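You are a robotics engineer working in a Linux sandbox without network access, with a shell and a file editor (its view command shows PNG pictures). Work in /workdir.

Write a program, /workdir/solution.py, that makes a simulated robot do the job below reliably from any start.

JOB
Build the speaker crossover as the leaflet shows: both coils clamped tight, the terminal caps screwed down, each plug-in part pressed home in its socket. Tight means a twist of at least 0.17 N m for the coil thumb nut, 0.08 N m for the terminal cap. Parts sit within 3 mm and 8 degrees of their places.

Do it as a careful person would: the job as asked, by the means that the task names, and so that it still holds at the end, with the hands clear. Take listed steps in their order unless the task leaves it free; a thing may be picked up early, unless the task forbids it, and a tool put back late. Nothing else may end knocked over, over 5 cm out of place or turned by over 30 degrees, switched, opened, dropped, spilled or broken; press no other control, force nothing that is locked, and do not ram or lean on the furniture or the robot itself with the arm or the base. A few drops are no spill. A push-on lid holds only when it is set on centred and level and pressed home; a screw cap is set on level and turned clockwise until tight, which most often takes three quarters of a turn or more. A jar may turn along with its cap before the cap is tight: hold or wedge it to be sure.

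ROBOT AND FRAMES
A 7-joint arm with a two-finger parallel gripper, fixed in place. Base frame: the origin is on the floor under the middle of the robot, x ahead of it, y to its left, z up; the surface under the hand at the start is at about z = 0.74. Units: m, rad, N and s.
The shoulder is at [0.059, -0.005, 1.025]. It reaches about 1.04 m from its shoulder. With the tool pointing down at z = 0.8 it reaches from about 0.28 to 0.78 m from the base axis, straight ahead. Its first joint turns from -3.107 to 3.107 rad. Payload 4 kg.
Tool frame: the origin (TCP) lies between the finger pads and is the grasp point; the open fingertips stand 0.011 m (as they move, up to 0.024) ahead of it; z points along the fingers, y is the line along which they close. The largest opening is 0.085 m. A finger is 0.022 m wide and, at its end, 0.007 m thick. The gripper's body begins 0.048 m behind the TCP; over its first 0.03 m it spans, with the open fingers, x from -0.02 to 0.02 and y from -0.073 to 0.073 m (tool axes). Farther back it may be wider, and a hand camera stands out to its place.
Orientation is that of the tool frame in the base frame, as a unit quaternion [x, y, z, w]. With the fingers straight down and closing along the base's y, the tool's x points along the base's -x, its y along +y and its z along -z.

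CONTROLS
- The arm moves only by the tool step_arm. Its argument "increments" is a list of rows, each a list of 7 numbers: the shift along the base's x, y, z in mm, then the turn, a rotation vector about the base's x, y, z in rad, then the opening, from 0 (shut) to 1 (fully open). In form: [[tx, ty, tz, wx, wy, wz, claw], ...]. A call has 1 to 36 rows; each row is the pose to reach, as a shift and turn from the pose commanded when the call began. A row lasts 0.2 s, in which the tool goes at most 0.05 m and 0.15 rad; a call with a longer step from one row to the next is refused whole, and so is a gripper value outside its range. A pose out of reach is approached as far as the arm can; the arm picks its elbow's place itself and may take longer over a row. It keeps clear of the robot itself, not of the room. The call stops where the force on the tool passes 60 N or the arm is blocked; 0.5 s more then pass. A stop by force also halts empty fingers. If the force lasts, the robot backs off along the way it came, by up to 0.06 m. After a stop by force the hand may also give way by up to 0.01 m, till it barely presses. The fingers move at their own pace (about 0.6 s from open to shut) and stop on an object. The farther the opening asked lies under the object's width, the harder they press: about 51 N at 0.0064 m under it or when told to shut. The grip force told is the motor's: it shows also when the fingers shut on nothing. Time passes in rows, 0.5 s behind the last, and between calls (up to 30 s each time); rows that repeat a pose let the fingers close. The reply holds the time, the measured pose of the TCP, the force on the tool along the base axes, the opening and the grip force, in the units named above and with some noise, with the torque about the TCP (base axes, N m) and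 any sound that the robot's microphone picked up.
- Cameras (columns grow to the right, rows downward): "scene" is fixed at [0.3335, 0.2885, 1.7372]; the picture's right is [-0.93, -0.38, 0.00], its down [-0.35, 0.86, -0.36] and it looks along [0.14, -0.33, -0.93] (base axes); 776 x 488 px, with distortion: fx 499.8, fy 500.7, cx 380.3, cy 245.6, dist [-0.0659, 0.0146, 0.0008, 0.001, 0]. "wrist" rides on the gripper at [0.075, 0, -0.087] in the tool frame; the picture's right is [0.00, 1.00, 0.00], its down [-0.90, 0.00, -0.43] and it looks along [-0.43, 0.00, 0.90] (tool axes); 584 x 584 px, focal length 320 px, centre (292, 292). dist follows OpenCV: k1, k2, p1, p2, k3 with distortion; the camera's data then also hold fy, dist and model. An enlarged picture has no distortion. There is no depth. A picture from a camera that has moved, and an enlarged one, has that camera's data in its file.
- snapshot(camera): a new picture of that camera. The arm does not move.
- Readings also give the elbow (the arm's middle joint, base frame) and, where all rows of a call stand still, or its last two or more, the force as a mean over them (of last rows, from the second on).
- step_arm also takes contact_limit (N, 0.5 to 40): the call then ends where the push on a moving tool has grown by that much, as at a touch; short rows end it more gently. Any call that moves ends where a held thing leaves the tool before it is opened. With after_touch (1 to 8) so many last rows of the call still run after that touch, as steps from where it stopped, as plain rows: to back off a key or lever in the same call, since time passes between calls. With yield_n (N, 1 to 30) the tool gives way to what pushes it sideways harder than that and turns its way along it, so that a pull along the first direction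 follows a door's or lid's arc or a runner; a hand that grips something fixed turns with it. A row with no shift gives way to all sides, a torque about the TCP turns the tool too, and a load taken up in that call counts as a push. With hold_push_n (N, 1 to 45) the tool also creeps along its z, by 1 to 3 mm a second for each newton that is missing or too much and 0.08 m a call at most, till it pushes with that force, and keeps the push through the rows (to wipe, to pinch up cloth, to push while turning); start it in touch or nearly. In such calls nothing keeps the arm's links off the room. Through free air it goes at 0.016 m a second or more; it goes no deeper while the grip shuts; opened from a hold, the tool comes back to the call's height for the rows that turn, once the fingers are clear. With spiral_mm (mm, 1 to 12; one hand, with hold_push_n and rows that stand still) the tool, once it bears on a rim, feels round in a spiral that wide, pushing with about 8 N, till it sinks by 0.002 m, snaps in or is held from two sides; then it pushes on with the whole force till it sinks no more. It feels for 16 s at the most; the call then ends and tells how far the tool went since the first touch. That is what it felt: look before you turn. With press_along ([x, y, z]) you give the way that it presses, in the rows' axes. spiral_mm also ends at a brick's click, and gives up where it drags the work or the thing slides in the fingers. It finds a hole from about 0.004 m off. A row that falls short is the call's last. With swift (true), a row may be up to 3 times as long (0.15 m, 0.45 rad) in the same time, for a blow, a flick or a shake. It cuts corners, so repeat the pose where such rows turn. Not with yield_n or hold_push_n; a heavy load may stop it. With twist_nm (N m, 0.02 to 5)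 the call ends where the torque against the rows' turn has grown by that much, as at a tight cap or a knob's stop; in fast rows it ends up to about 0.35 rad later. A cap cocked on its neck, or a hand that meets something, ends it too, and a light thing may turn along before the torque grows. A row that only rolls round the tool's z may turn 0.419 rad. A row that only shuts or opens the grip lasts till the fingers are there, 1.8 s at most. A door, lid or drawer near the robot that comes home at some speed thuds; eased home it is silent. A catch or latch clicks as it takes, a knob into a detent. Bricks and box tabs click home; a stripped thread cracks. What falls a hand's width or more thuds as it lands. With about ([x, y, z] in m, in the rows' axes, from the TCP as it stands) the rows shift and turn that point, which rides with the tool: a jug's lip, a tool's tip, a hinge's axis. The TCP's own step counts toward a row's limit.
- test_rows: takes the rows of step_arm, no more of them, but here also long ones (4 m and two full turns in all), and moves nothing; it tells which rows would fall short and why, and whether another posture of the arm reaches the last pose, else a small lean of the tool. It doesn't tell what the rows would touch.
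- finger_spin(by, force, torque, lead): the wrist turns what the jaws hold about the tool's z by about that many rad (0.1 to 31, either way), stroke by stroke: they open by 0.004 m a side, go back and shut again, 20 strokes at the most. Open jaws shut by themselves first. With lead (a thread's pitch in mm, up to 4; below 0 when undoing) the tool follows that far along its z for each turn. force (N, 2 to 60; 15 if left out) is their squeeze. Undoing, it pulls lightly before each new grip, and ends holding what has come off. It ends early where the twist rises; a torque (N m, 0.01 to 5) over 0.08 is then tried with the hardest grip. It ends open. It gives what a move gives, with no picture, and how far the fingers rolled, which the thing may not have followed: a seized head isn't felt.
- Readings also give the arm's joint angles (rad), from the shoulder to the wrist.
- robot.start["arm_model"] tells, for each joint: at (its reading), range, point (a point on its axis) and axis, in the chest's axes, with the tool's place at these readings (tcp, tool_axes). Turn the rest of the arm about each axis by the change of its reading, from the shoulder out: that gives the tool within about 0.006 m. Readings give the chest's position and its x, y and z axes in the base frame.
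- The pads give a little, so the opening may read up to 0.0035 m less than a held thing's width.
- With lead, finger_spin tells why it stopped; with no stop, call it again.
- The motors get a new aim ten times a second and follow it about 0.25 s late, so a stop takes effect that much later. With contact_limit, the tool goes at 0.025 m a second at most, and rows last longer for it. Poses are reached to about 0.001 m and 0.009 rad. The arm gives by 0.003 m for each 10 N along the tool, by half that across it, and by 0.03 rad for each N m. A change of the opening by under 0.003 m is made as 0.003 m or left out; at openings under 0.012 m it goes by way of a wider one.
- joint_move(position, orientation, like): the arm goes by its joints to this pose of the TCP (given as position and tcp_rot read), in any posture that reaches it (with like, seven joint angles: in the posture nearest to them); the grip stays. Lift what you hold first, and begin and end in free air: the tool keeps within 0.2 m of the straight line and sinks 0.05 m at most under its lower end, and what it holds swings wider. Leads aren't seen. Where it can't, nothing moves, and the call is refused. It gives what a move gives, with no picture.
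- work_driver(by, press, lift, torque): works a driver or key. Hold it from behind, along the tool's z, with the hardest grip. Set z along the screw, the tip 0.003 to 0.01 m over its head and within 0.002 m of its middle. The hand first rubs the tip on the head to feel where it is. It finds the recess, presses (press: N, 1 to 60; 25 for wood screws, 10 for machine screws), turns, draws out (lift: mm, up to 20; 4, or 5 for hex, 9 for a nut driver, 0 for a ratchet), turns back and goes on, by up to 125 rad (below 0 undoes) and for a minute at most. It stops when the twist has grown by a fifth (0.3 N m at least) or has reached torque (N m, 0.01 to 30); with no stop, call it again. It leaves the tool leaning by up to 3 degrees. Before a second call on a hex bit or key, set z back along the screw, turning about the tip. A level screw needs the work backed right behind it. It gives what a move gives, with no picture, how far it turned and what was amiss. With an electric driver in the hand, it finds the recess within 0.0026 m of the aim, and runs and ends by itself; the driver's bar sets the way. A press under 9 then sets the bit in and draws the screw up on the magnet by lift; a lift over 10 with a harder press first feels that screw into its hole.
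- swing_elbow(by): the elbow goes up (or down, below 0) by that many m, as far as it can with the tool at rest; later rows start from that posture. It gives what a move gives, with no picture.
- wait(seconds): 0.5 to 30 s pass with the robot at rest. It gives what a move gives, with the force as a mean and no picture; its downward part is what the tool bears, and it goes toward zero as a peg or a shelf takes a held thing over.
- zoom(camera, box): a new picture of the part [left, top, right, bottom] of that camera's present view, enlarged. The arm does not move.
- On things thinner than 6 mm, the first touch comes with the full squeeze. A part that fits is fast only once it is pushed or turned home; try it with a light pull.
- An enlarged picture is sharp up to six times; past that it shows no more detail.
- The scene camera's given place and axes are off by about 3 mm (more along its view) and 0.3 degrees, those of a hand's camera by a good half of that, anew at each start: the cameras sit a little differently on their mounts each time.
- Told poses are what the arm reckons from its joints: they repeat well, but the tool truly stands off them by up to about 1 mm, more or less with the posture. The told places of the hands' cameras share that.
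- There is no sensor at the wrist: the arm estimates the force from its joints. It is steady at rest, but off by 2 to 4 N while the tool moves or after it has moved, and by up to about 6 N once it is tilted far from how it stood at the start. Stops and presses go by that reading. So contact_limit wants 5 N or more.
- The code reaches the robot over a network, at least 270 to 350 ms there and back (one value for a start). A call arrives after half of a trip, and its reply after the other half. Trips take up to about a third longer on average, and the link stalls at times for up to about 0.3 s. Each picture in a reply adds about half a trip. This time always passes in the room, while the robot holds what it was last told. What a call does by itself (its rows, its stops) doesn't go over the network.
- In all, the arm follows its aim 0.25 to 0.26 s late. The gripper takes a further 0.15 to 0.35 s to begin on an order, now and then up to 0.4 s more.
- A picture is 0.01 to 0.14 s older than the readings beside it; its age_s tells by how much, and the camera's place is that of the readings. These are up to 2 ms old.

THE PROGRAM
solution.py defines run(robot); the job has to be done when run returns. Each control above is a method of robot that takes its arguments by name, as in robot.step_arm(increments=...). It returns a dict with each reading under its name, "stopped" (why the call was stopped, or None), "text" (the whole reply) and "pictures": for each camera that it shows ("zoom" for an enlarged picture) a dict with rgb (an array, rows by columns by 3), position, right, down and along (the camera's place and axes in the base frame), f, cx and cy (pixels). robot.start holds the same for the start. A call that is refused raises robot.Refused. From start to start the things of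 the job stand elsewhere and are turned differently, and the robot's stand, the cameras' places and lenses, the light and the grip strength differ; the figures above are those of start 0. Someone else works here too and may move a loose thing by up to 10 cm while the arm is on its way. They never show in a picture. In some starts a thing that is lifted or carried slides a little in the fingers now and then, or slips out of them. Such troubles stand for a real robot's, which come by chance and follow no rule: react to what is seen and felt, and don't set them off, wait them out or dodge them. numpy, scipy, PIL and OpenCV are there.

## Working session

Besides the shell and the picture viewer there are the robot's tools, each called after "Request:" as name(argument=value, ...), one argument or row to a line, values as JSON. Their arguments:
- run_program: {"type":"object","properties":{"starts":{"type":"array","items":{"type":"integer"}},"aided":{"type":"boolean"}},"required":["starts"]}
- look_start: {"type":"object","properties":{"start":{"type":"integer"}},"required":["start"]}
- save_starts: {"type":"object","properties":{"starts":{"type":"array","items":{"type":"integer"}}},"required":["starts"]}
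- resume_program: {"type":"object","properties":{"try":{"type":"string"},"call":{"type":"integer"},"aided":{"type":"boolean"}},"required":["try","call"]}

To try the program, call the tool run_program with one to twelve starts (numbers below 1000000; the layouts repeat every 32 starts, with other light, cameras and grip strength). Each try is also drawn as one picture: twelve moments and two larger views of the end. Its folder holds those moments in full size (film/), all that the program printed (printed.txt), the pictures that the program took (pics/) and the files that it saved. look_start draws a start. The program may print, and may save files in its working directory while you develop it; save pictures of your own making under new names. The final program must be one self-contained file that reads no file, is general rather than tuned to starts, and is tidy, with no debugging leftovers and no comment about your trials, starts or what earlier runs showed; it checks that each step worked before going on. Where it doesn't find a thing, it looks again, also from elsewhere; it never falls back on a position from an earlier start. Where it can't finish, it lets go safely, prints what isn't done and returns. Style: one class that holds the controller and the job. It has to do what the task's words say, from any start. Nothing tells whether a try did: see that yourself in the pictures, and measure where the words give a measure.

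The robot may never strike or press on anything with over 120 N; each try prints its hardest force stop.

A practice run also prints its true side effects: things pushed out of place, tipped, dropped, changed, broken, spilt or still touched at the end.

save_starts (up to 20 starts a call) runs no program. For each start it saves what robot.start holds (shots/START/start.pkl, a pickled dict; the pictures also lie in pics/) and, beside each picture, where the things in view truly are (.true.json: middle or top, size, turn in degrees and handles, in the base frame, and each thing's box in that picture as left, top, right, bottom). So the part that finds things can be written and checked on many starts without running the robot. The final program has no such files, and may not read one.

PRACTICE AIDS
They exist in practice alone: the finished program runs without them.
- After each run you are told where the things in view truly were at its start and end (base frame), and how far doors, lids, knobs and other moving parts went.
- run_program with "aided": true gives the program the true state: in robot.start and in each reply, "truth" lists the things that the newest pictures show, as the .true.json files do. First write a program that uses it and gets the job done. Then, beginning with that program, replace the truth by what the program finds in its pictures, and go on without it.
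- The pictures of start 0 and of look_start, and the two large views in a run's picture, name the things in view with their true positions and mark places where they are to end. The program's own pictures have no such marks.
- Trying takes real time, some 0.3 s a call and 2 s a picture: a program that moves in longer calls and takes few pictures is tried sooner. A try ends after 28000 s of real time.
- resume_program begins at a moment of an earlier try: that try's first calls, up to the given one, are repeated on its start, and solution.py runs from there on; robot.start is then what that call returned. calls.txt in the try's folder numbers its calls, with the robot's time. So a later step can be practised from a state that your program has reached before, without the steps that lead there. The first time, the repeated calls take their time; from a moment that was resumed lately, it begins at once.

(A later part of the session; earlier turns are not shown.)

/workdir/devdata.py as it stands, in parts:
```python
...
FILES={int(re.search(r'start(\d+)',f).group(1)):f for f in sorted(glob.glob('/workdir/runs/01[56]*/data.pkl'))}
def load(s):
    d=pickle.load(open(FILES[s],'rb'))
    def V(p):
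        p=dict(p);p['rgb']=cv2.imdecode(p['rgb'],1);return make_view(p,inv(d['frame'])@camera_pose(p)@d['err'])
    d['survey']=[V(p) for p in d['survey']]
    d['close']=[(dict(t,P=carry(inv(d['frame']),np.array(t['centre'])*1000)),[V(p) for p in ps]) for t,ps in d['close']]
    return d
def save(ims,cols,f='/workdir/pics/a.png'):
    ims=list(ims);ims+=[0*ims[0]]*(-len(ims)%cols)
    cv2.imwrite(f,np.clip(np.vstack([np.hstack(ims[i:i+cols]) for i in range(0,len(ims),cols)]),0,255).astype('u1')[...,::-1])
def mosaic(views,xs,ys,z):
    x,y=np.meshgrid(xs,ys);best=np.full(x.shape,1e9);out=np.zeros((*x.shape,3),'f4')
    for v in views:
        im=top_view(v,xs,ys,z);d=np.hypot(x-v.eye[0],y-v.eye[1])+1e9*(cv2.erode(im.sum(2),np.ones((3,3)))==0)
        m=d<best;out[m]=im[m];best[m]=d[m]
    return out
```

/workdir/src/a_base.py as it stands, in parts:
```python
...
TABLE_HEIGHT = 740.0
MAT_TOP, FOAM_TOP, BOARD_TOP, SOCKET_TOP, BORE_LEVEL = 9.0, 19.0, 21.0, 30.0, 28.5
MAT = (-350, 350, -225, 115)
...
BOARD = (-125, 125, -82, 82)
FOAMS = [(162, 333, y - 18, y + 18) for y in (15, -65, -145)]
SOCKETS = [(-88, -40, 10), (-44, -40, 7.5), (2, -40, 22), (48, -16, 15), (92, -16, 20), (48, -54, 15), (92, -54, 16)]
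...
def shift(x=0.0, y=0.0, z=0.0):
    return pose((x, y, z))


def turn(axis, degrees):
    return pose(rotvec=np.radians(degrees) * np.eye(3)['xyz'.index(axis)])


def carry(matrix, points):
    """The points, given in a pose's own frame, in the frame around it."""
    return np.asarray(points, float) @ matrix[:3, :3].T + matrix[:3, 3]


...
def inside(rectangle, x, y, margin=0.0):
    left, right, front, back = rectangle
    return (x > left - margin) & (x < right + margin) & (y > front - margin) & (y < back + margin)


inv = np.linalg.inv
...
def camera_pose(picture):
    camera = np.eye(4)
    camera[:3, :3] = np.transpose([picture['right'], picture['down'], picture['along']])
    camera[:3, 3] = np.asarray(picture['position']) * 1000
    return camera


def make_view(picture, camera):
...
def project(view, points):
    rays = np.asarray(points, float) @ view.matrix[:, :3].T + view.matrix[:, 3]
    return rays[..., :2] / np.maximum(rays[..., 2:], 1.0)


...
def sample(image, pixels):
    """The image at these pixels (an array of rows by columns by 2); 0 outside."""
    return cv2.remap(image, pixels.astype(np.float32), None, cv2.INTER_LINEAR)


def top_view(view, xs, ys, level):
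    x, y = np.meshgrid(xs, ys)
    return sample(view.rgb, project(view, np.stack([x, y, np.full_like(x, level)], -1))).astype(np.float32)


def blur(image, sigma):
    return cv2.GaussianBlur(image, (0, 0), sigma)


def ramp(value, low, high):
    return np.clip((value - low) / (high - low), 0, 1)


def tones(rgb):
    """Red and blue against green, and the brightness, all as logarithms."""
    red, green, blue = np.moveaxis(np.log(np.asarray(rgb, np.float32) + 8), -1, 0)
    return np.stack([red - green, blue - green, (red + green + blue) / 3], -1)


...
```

View /workdir/pics/a.png

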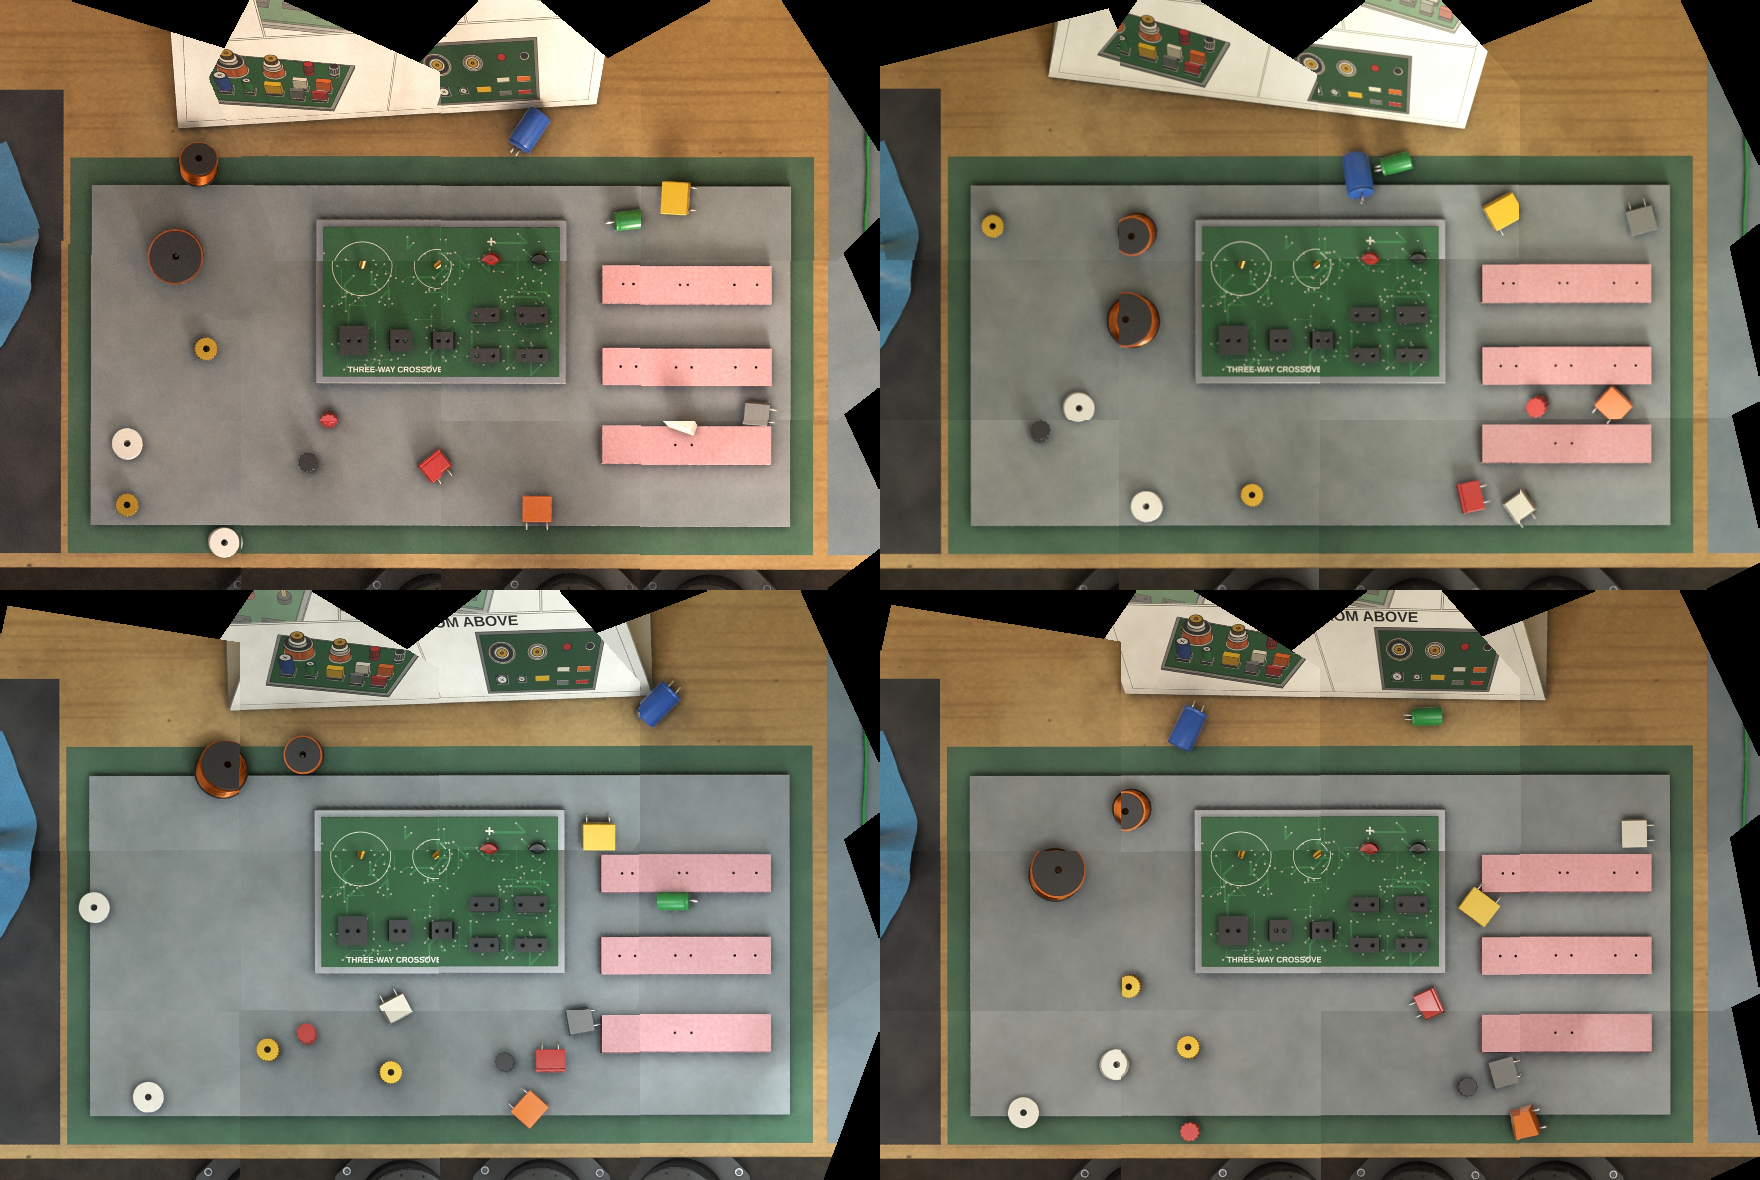

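```bash
cd /workdir && sed -i 's/FOAMS = \[(162, 333,/FOAMS = [(160, 330,/; s/= 9.0, 19.0, 21.0, 30.0, 28.5/= 9.0, 19.0, 21.0, 30.0, 28.8/' src/a_base.py && cat > /tmp/t4.py <<'E'
import sys;sys.path.insert(0,'/workdir')
from devdata import *
import collections
np.set_printoptions(precision=2)
stats=collections.defaultdict(list)
def med(v,P,r):
    g=np.linspace(-r,r,9);q=project(v,P+np.dstack([*np.meshgrid(g,g),np.zeros((9,9))]))
    if q.min()<0 or q.max()>583: return None
    return np.median(tones(sample(v.rgb,q)).reshape(-1,3),0)
for s in sorted(FILES):
    d=load(s)
    xs,ys=np.arange(-340,340,4.),np.arange(-215,105,4.);x,y=np.meshgrid(xs,ys)
    m=~inside(BOARD,x,y,10)&(x<150)
    per=[]
    for v in d['survey']:
        im=top_view(v,xs,ys,9);k=m&(im.min(2)>0)
        if k.sum()>300: per.append(np.median(tones(im[k]),0))
    per=np.array(per);W=np.median(per,0)
    print(s,'mat',W,'sd',per.std(0),'range',per[:,2].min().round(2),per[:,2].max().round(2))
    for n,P in dict(wood=(330,170,0),border=(-150,-237,0),foam=(180,-145,19),pcb=(-45,-5,21),socket=(-88,-49,30),darkmat=(-395,-150,0),bluemat=(400,-150,0),plate=(0,-79,21)).items():
        for v in d['survey']:
            c=med(v,np.array(P,float),2.5)
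            if c is not None: stats[n].append(c-W)
    for t,vs in d['close']:
        for v in vs+d['survey']:
            P=t['P'].copy();P[2]=t['foot_top_z'][1]*1000-740-(2 if t['tilt'] else 0)
            c=med(v,P,6)
            if c is None: continue
            c=c-W;n=t['name']
            if n=='terminal cap': n+=' red' if c[0]>.12 else ' black'
            if n=='cement resistor': n+=' white' if c[2]>.1 else ' grey'
            stats[n].append(c)
for n,c in stats.items():
    c=np.array(c);print(f'{n:24s}',len(c),*[np.percentile(c[:,i],[3,20,50,80,97]) for i in range(3)])
# leaflet lean
for s in (3,21,15):
    d=load(s);vs=d['survey'][9:11]
    best=[]
    for yaw in np.arange(-8,9,1.):
      for v0 in np.arange(165,215,2.):
        for lean in np.arange(10,45,2.):
            a,b=np.meshgrid(np.arange(-150,150,4.),np.arange(10,200,4.))
            P=carry(shift(0,v0,0)@turn('z',yaw)@turn('x',-lean),np.dstack([a,0*a,b]))
            A,B=[sample(v.rgb,project(v,P)).mean(2) for v in vs];k=(A>0)&(B>0)
            if k.sum()>300: best.append((round(np.corrcoef(A[k],B[k])[0,1],3),yaw,v0,lean,k.sum()))
    print(s,np.array(sorted(best)[-3:]).tolist())
E
python /tmp/t4.py
```

```text
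0 mat [-0.07  0.03  5.09] sd [0.   0.   0.05] range 5.04 5.19
3 mat [ 0.05 -0.07  4.95] sd [0.   0.   0.06] range 4.81 5.02
4 mat [-0.01 -0.09  4.92] sd [0.   0.01 0.08] range 4.78 5.03
7 mat [-0.05  0.01  5.05] sd [0.  0.  0.1] range 4.74 5.13
8 mat [-0.02 -0.01  5.  ] sd [0.   0.   0.03] range 4.94 5.06
9 mat [ 0.03 -0.08  5.06] sd [0.   0.   0.05] range 4.93 5.1
11 mat [ 0.02 -0.01  5.02] sd [0.   0.   0.03] range 4.99 5.07
13 mat [ 0.01 -0.02  5.18] sd [0.   0.   0.05] range 5.07 5.23
15 mat [-0.06 -0.01  5.02] sd [0.   0.01 0.03] range 4.98 5.06
18 mat [-0.05  0.    4.89] sd [0.01 0.01 0.12] range 4.52 4.98
21 mat [-0.   -0.04  4.96] sd [0.   0.   0.05] range 4.89 5.03
wood                     11 [0.26 0.26 0.27 0.28 0.28] [-0.47 -0.46 -0.44 -0.44 -0.43] [-0.24 -0.21 -0.19 -0.11 -0.09]
border                   20 [-0.26 -0.25 -0.25 -0.24 -0.23] [-0.2  -0.2  -0.19 -0.18 -0.17] [-0.56 -0.51 -0.47 -0.43 -0.37]
foam                     28 [0.16 0.26 0.3  0.31 0.33] [-0.    0.02  0.02  0.03  0.04] [0.12 0.24 0.3  0.34 0.37]
pcb                      33 [-0.48 -0.44 -0.42 -0.35 -0.33] [-0.39 -0.37 -0.36 -0.29 -0.27] [-0.69 -0.64 -0.57 -0.45 -0.39]
socket                   22 [0.03 0.04 0.04 0.04 0.06] [-0.02  0.    0.01  0.02  0.03] [-0.82 -0.66 -0.59 -0.56 -0.54]
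darkmat                  20 [0.03 0.04 0.05 0.05 0.06] [-0.01  0.    0.01  0.01  0.03] [-0.8  -0.76 -0.7  -0.68 -0.66]
bluemat                  13 [-0.06 -0.06 -0.05 -0.05 -0.04] [0.03 0.03 0.04 0.05 0.05] [-0.16 -0.1  -0.06  0.02  0.11]
plate                    34 [0.01 0.01 0.02 0.03 0.05] [-0.03  0.    0.01  0.02  0.06] [-0.33 -0.19  0.11  0.19  0.23]
speaker fuse             46 [0.36 0.66 0.89 1.02 1.13] [-0.17 -0.08 -0.03 -0.01  0.01] [-0.64 -0.35 -0.25 -0.11  0.29]
cement resistor white    46 [-0.05  0.04  0.06  0.07  0.1 ] [-0.11 -0.09 -0.07 -0.06 -0.01] [0.18 0.34 0.4  0.48 0.58]
speaker relay            40 [0.38 0.47 0.56 0.63 0.68] [-1.03 -0.7  -0.52 -0.45 -0.29] [-0.39 -0.23 -0.14 -0.    0.09]
cement resistor grey     44 [0.03 0.03 0.04 0.06 0.07] [-0.06 -0.04 -0.02 -0.01  0.01] [-0.24 -0.15 -0.05  0.03  0.08]
terminal cap red         40 [0.62 0.86 0.91 1.05 1.11] [-0.12 -0.08 -0.06 -0.04 -0.  ] [-0.47 -0.43 -0.3  -0.22  0.05]
coil clamp disc          87 [-0.01  0.03  0.05  0.06  0.08] [-0.09 -0.06 -0.04 -0.03  0.  ] [0.27 0.35 0.42 0.48 0.54]
coil thumb nut           89 [-0.01  0.2   0.26  0.29  0.33] [-1.07 -1.   -0.97 -0.75 -0.35] [-0.81 -0.32 -0.13  0.08  0.4 ]
terminal cap black       41 [0.02 0.04 0.05 0.06 0.09] [-0.03 -0.01  0.    0.02  0.04] [-0.95 -0.77 -0.63 -0.48 -0.32]
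small copper coil        44 [0.05 0.06 0.07 0.09 0.11] [-0.11 -0.06 -0.03 -0.01  0.01] [-1.15 -0.98 -0.83 -0.63 -0.53]
bass capacitor           39 [-0.39 -0.37 -0.33 -0.28 -0.25] [0.46 0.47 0.52 0.54 0.57] [-0.66 -0.59 -0.43 -0.34 -0.23]
film capacitor           48 [0.17 0.21 0.23 0.25 0.27] [-1.6  -1.38 -1.12 -1.   -0.73] [-0.39 -0.22 -0.14  0.01  0.15]
midrange capacitor       46 [-0.79 -0.73 -0.67 -0.61 -0.56] [-0.66 -0.62 -0.58 -0.53 -0.51] [-0.71 -0.57 -0.45 -0.36 -0.23]
large copper coil        44 [0.05 0.05 0.07 0.09 0.14] [-0.13 -0.06 -0.02 -0.    0.01] [-1.08 -0.94 -0.81 -0.67 -0.45]
3 [[0.938, 4.0, 173.0, 40.0, 302.0], [0.942, 4.0, 173.0, 42.0, 301.0], [0.944, 4.0, 173.0, 44.0, 301.0]]
21 [[0.892, -5.0, 173.0, 44.0, 314.0], [0.896, -6.0, 173.0, 44.0, 310.0], [0.896, 7.0, 179.0, 44.0, 307.0]]
15 [[0.964, -7.0, 169.0, 40.0, 355.0], [0.965, -5.0, 175.0, 36.0, 324.0], [0.967, -5.0, 173.0, 36.0, 341.0]]
```

```bash
cd /workdir && cat > /tmp/t5.py <<'E'
import sys;sys.path.insert(0,'/workdir')
from devdata import *
d=load(0);p=pickle.load(open('shots/0/start.pkl','rb'))['pictures']['scene']
v=make_view(p,inv(d['frame'])@camera_pose(p))
K=np.array([[p['f'],0,p['cx']],[0,p['fy'],p['cy']],[0,0,1]])
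c=cv2.undistortPoints(np.array([[[91,197.]],[[249,35]],[[208,290]],[[329,137]]]),K,np.array(p['dist']),P=K)[:,0]
def f(x):
    T=shift(x[0],x[1],0)@turn('z',x[2])@turn('x',-x[3]);w,L=x[4]/2,x[5]
    return (project(v,carry(T,[[-w,0,L],[w,0,L],[-w,0,0],[w,0,0]]))-c).ravel()
r=least_squares(f,[0,180,0,20,420,300]);print(r.x,r.fun)
ims=[]
for s in (0,3,9,11):
    d=load(s)
    for t,vs in d['close']:
        if any(k in t['name'] for k in ('resistor','mid','terminal')) : ims+=[cv2.resize(v.rgb,(174,174),interpolation=cv2.INTER_AREA) for v in vs]
for s in (4,8,13,18,21):
    d=load(s)
    for t,vs in d['close']:
        if any(k in t['name'] for k in ('resistor','mid','terminal')) : ims+=[cv2.resize(v.rgb,(174,174),interpolation=cv2.INTER_AREA) for v in vs]
save(ims,10)
E
python /tmp/t5.py
```

```text
[ 25.4 183.   -3.5  38.1 439.  287.9] [ 0.1  1.1 -0.6 -0.7 -0.4 -1.4  1.   0.9]
```

View /workdir/pics/a.png

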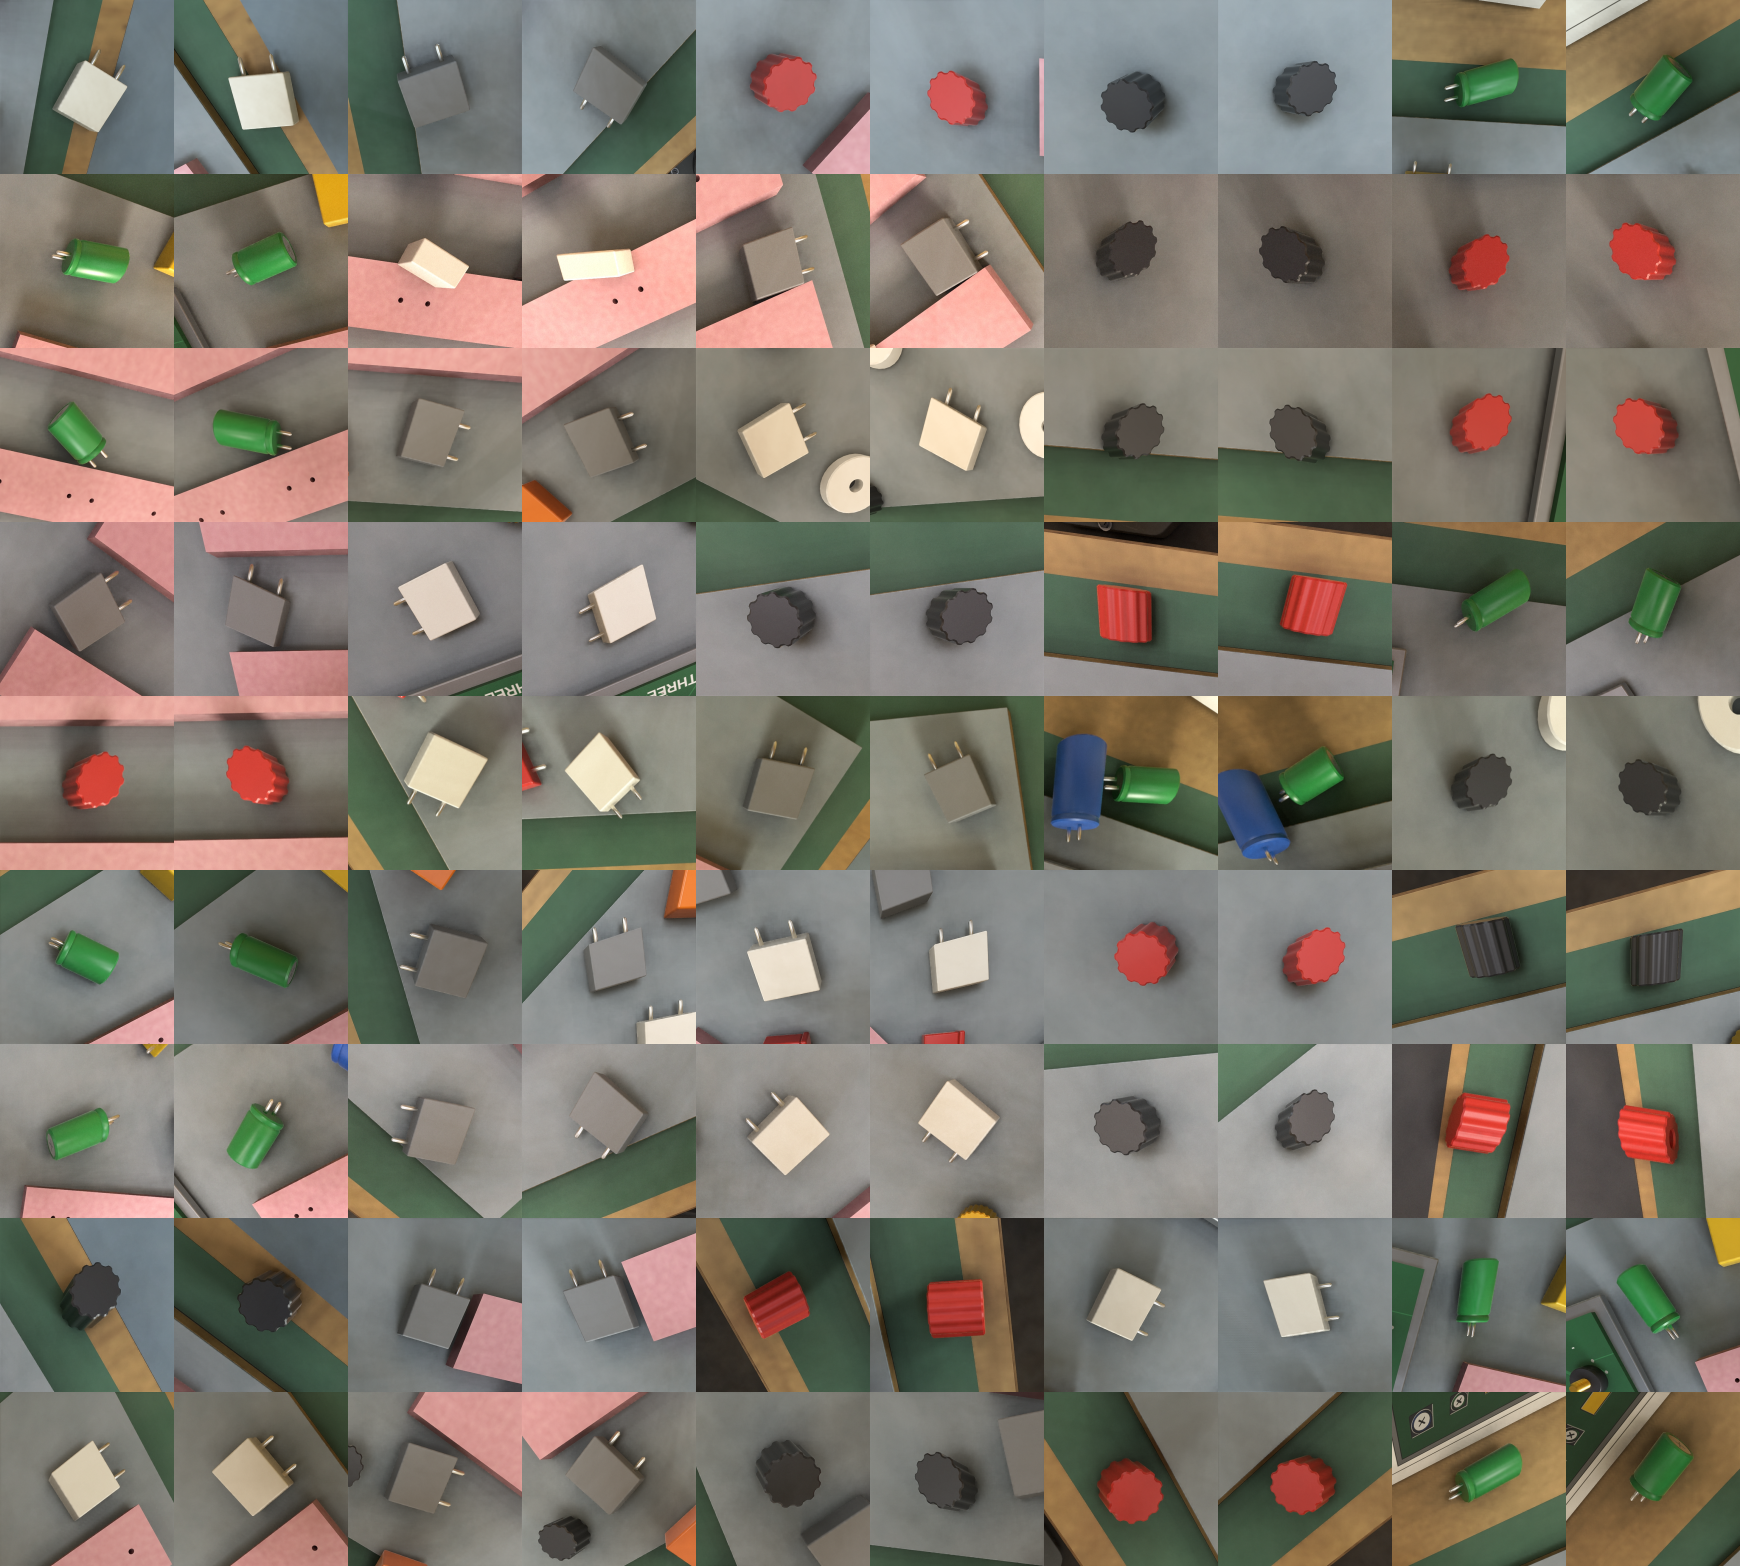

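```bash
cd /workdir && cat > /tmp/t6.py <<'E'
import sys;sys.path.insert(0,'/workdir')
from devdata import *
ims=[]
for s in (0,3,9,13,18):
    d=load(s)
    xs,ys=np.arange(-20,420,.75),np.arange(0,-260,-.75)
    im=mosaic(d['survey'],xs,ys,14)
    W=np.median(tones(mosaic(d['survey'],np.arange(-340,-130,4.),np.arange(-215,100,4.),9)).reshape(-1,3),0)
    t=tones(im)-W
    r=blur(t[...,0]-t[...,1],1.5)
    g=np.sqrt(sum(cv2.Sobel(blur(t[...,2],.8),-1,*k)**2 for k in((1,0),(0,1))))/8
    ims+=[im,np.dstack([ramp(r,-.02,.1)*255]*3),np.dstack([ramp(g,0,.05)*255]*3)]
save(ims,3)
E
python /tmp/t6.py
```

```text
(no output)
```

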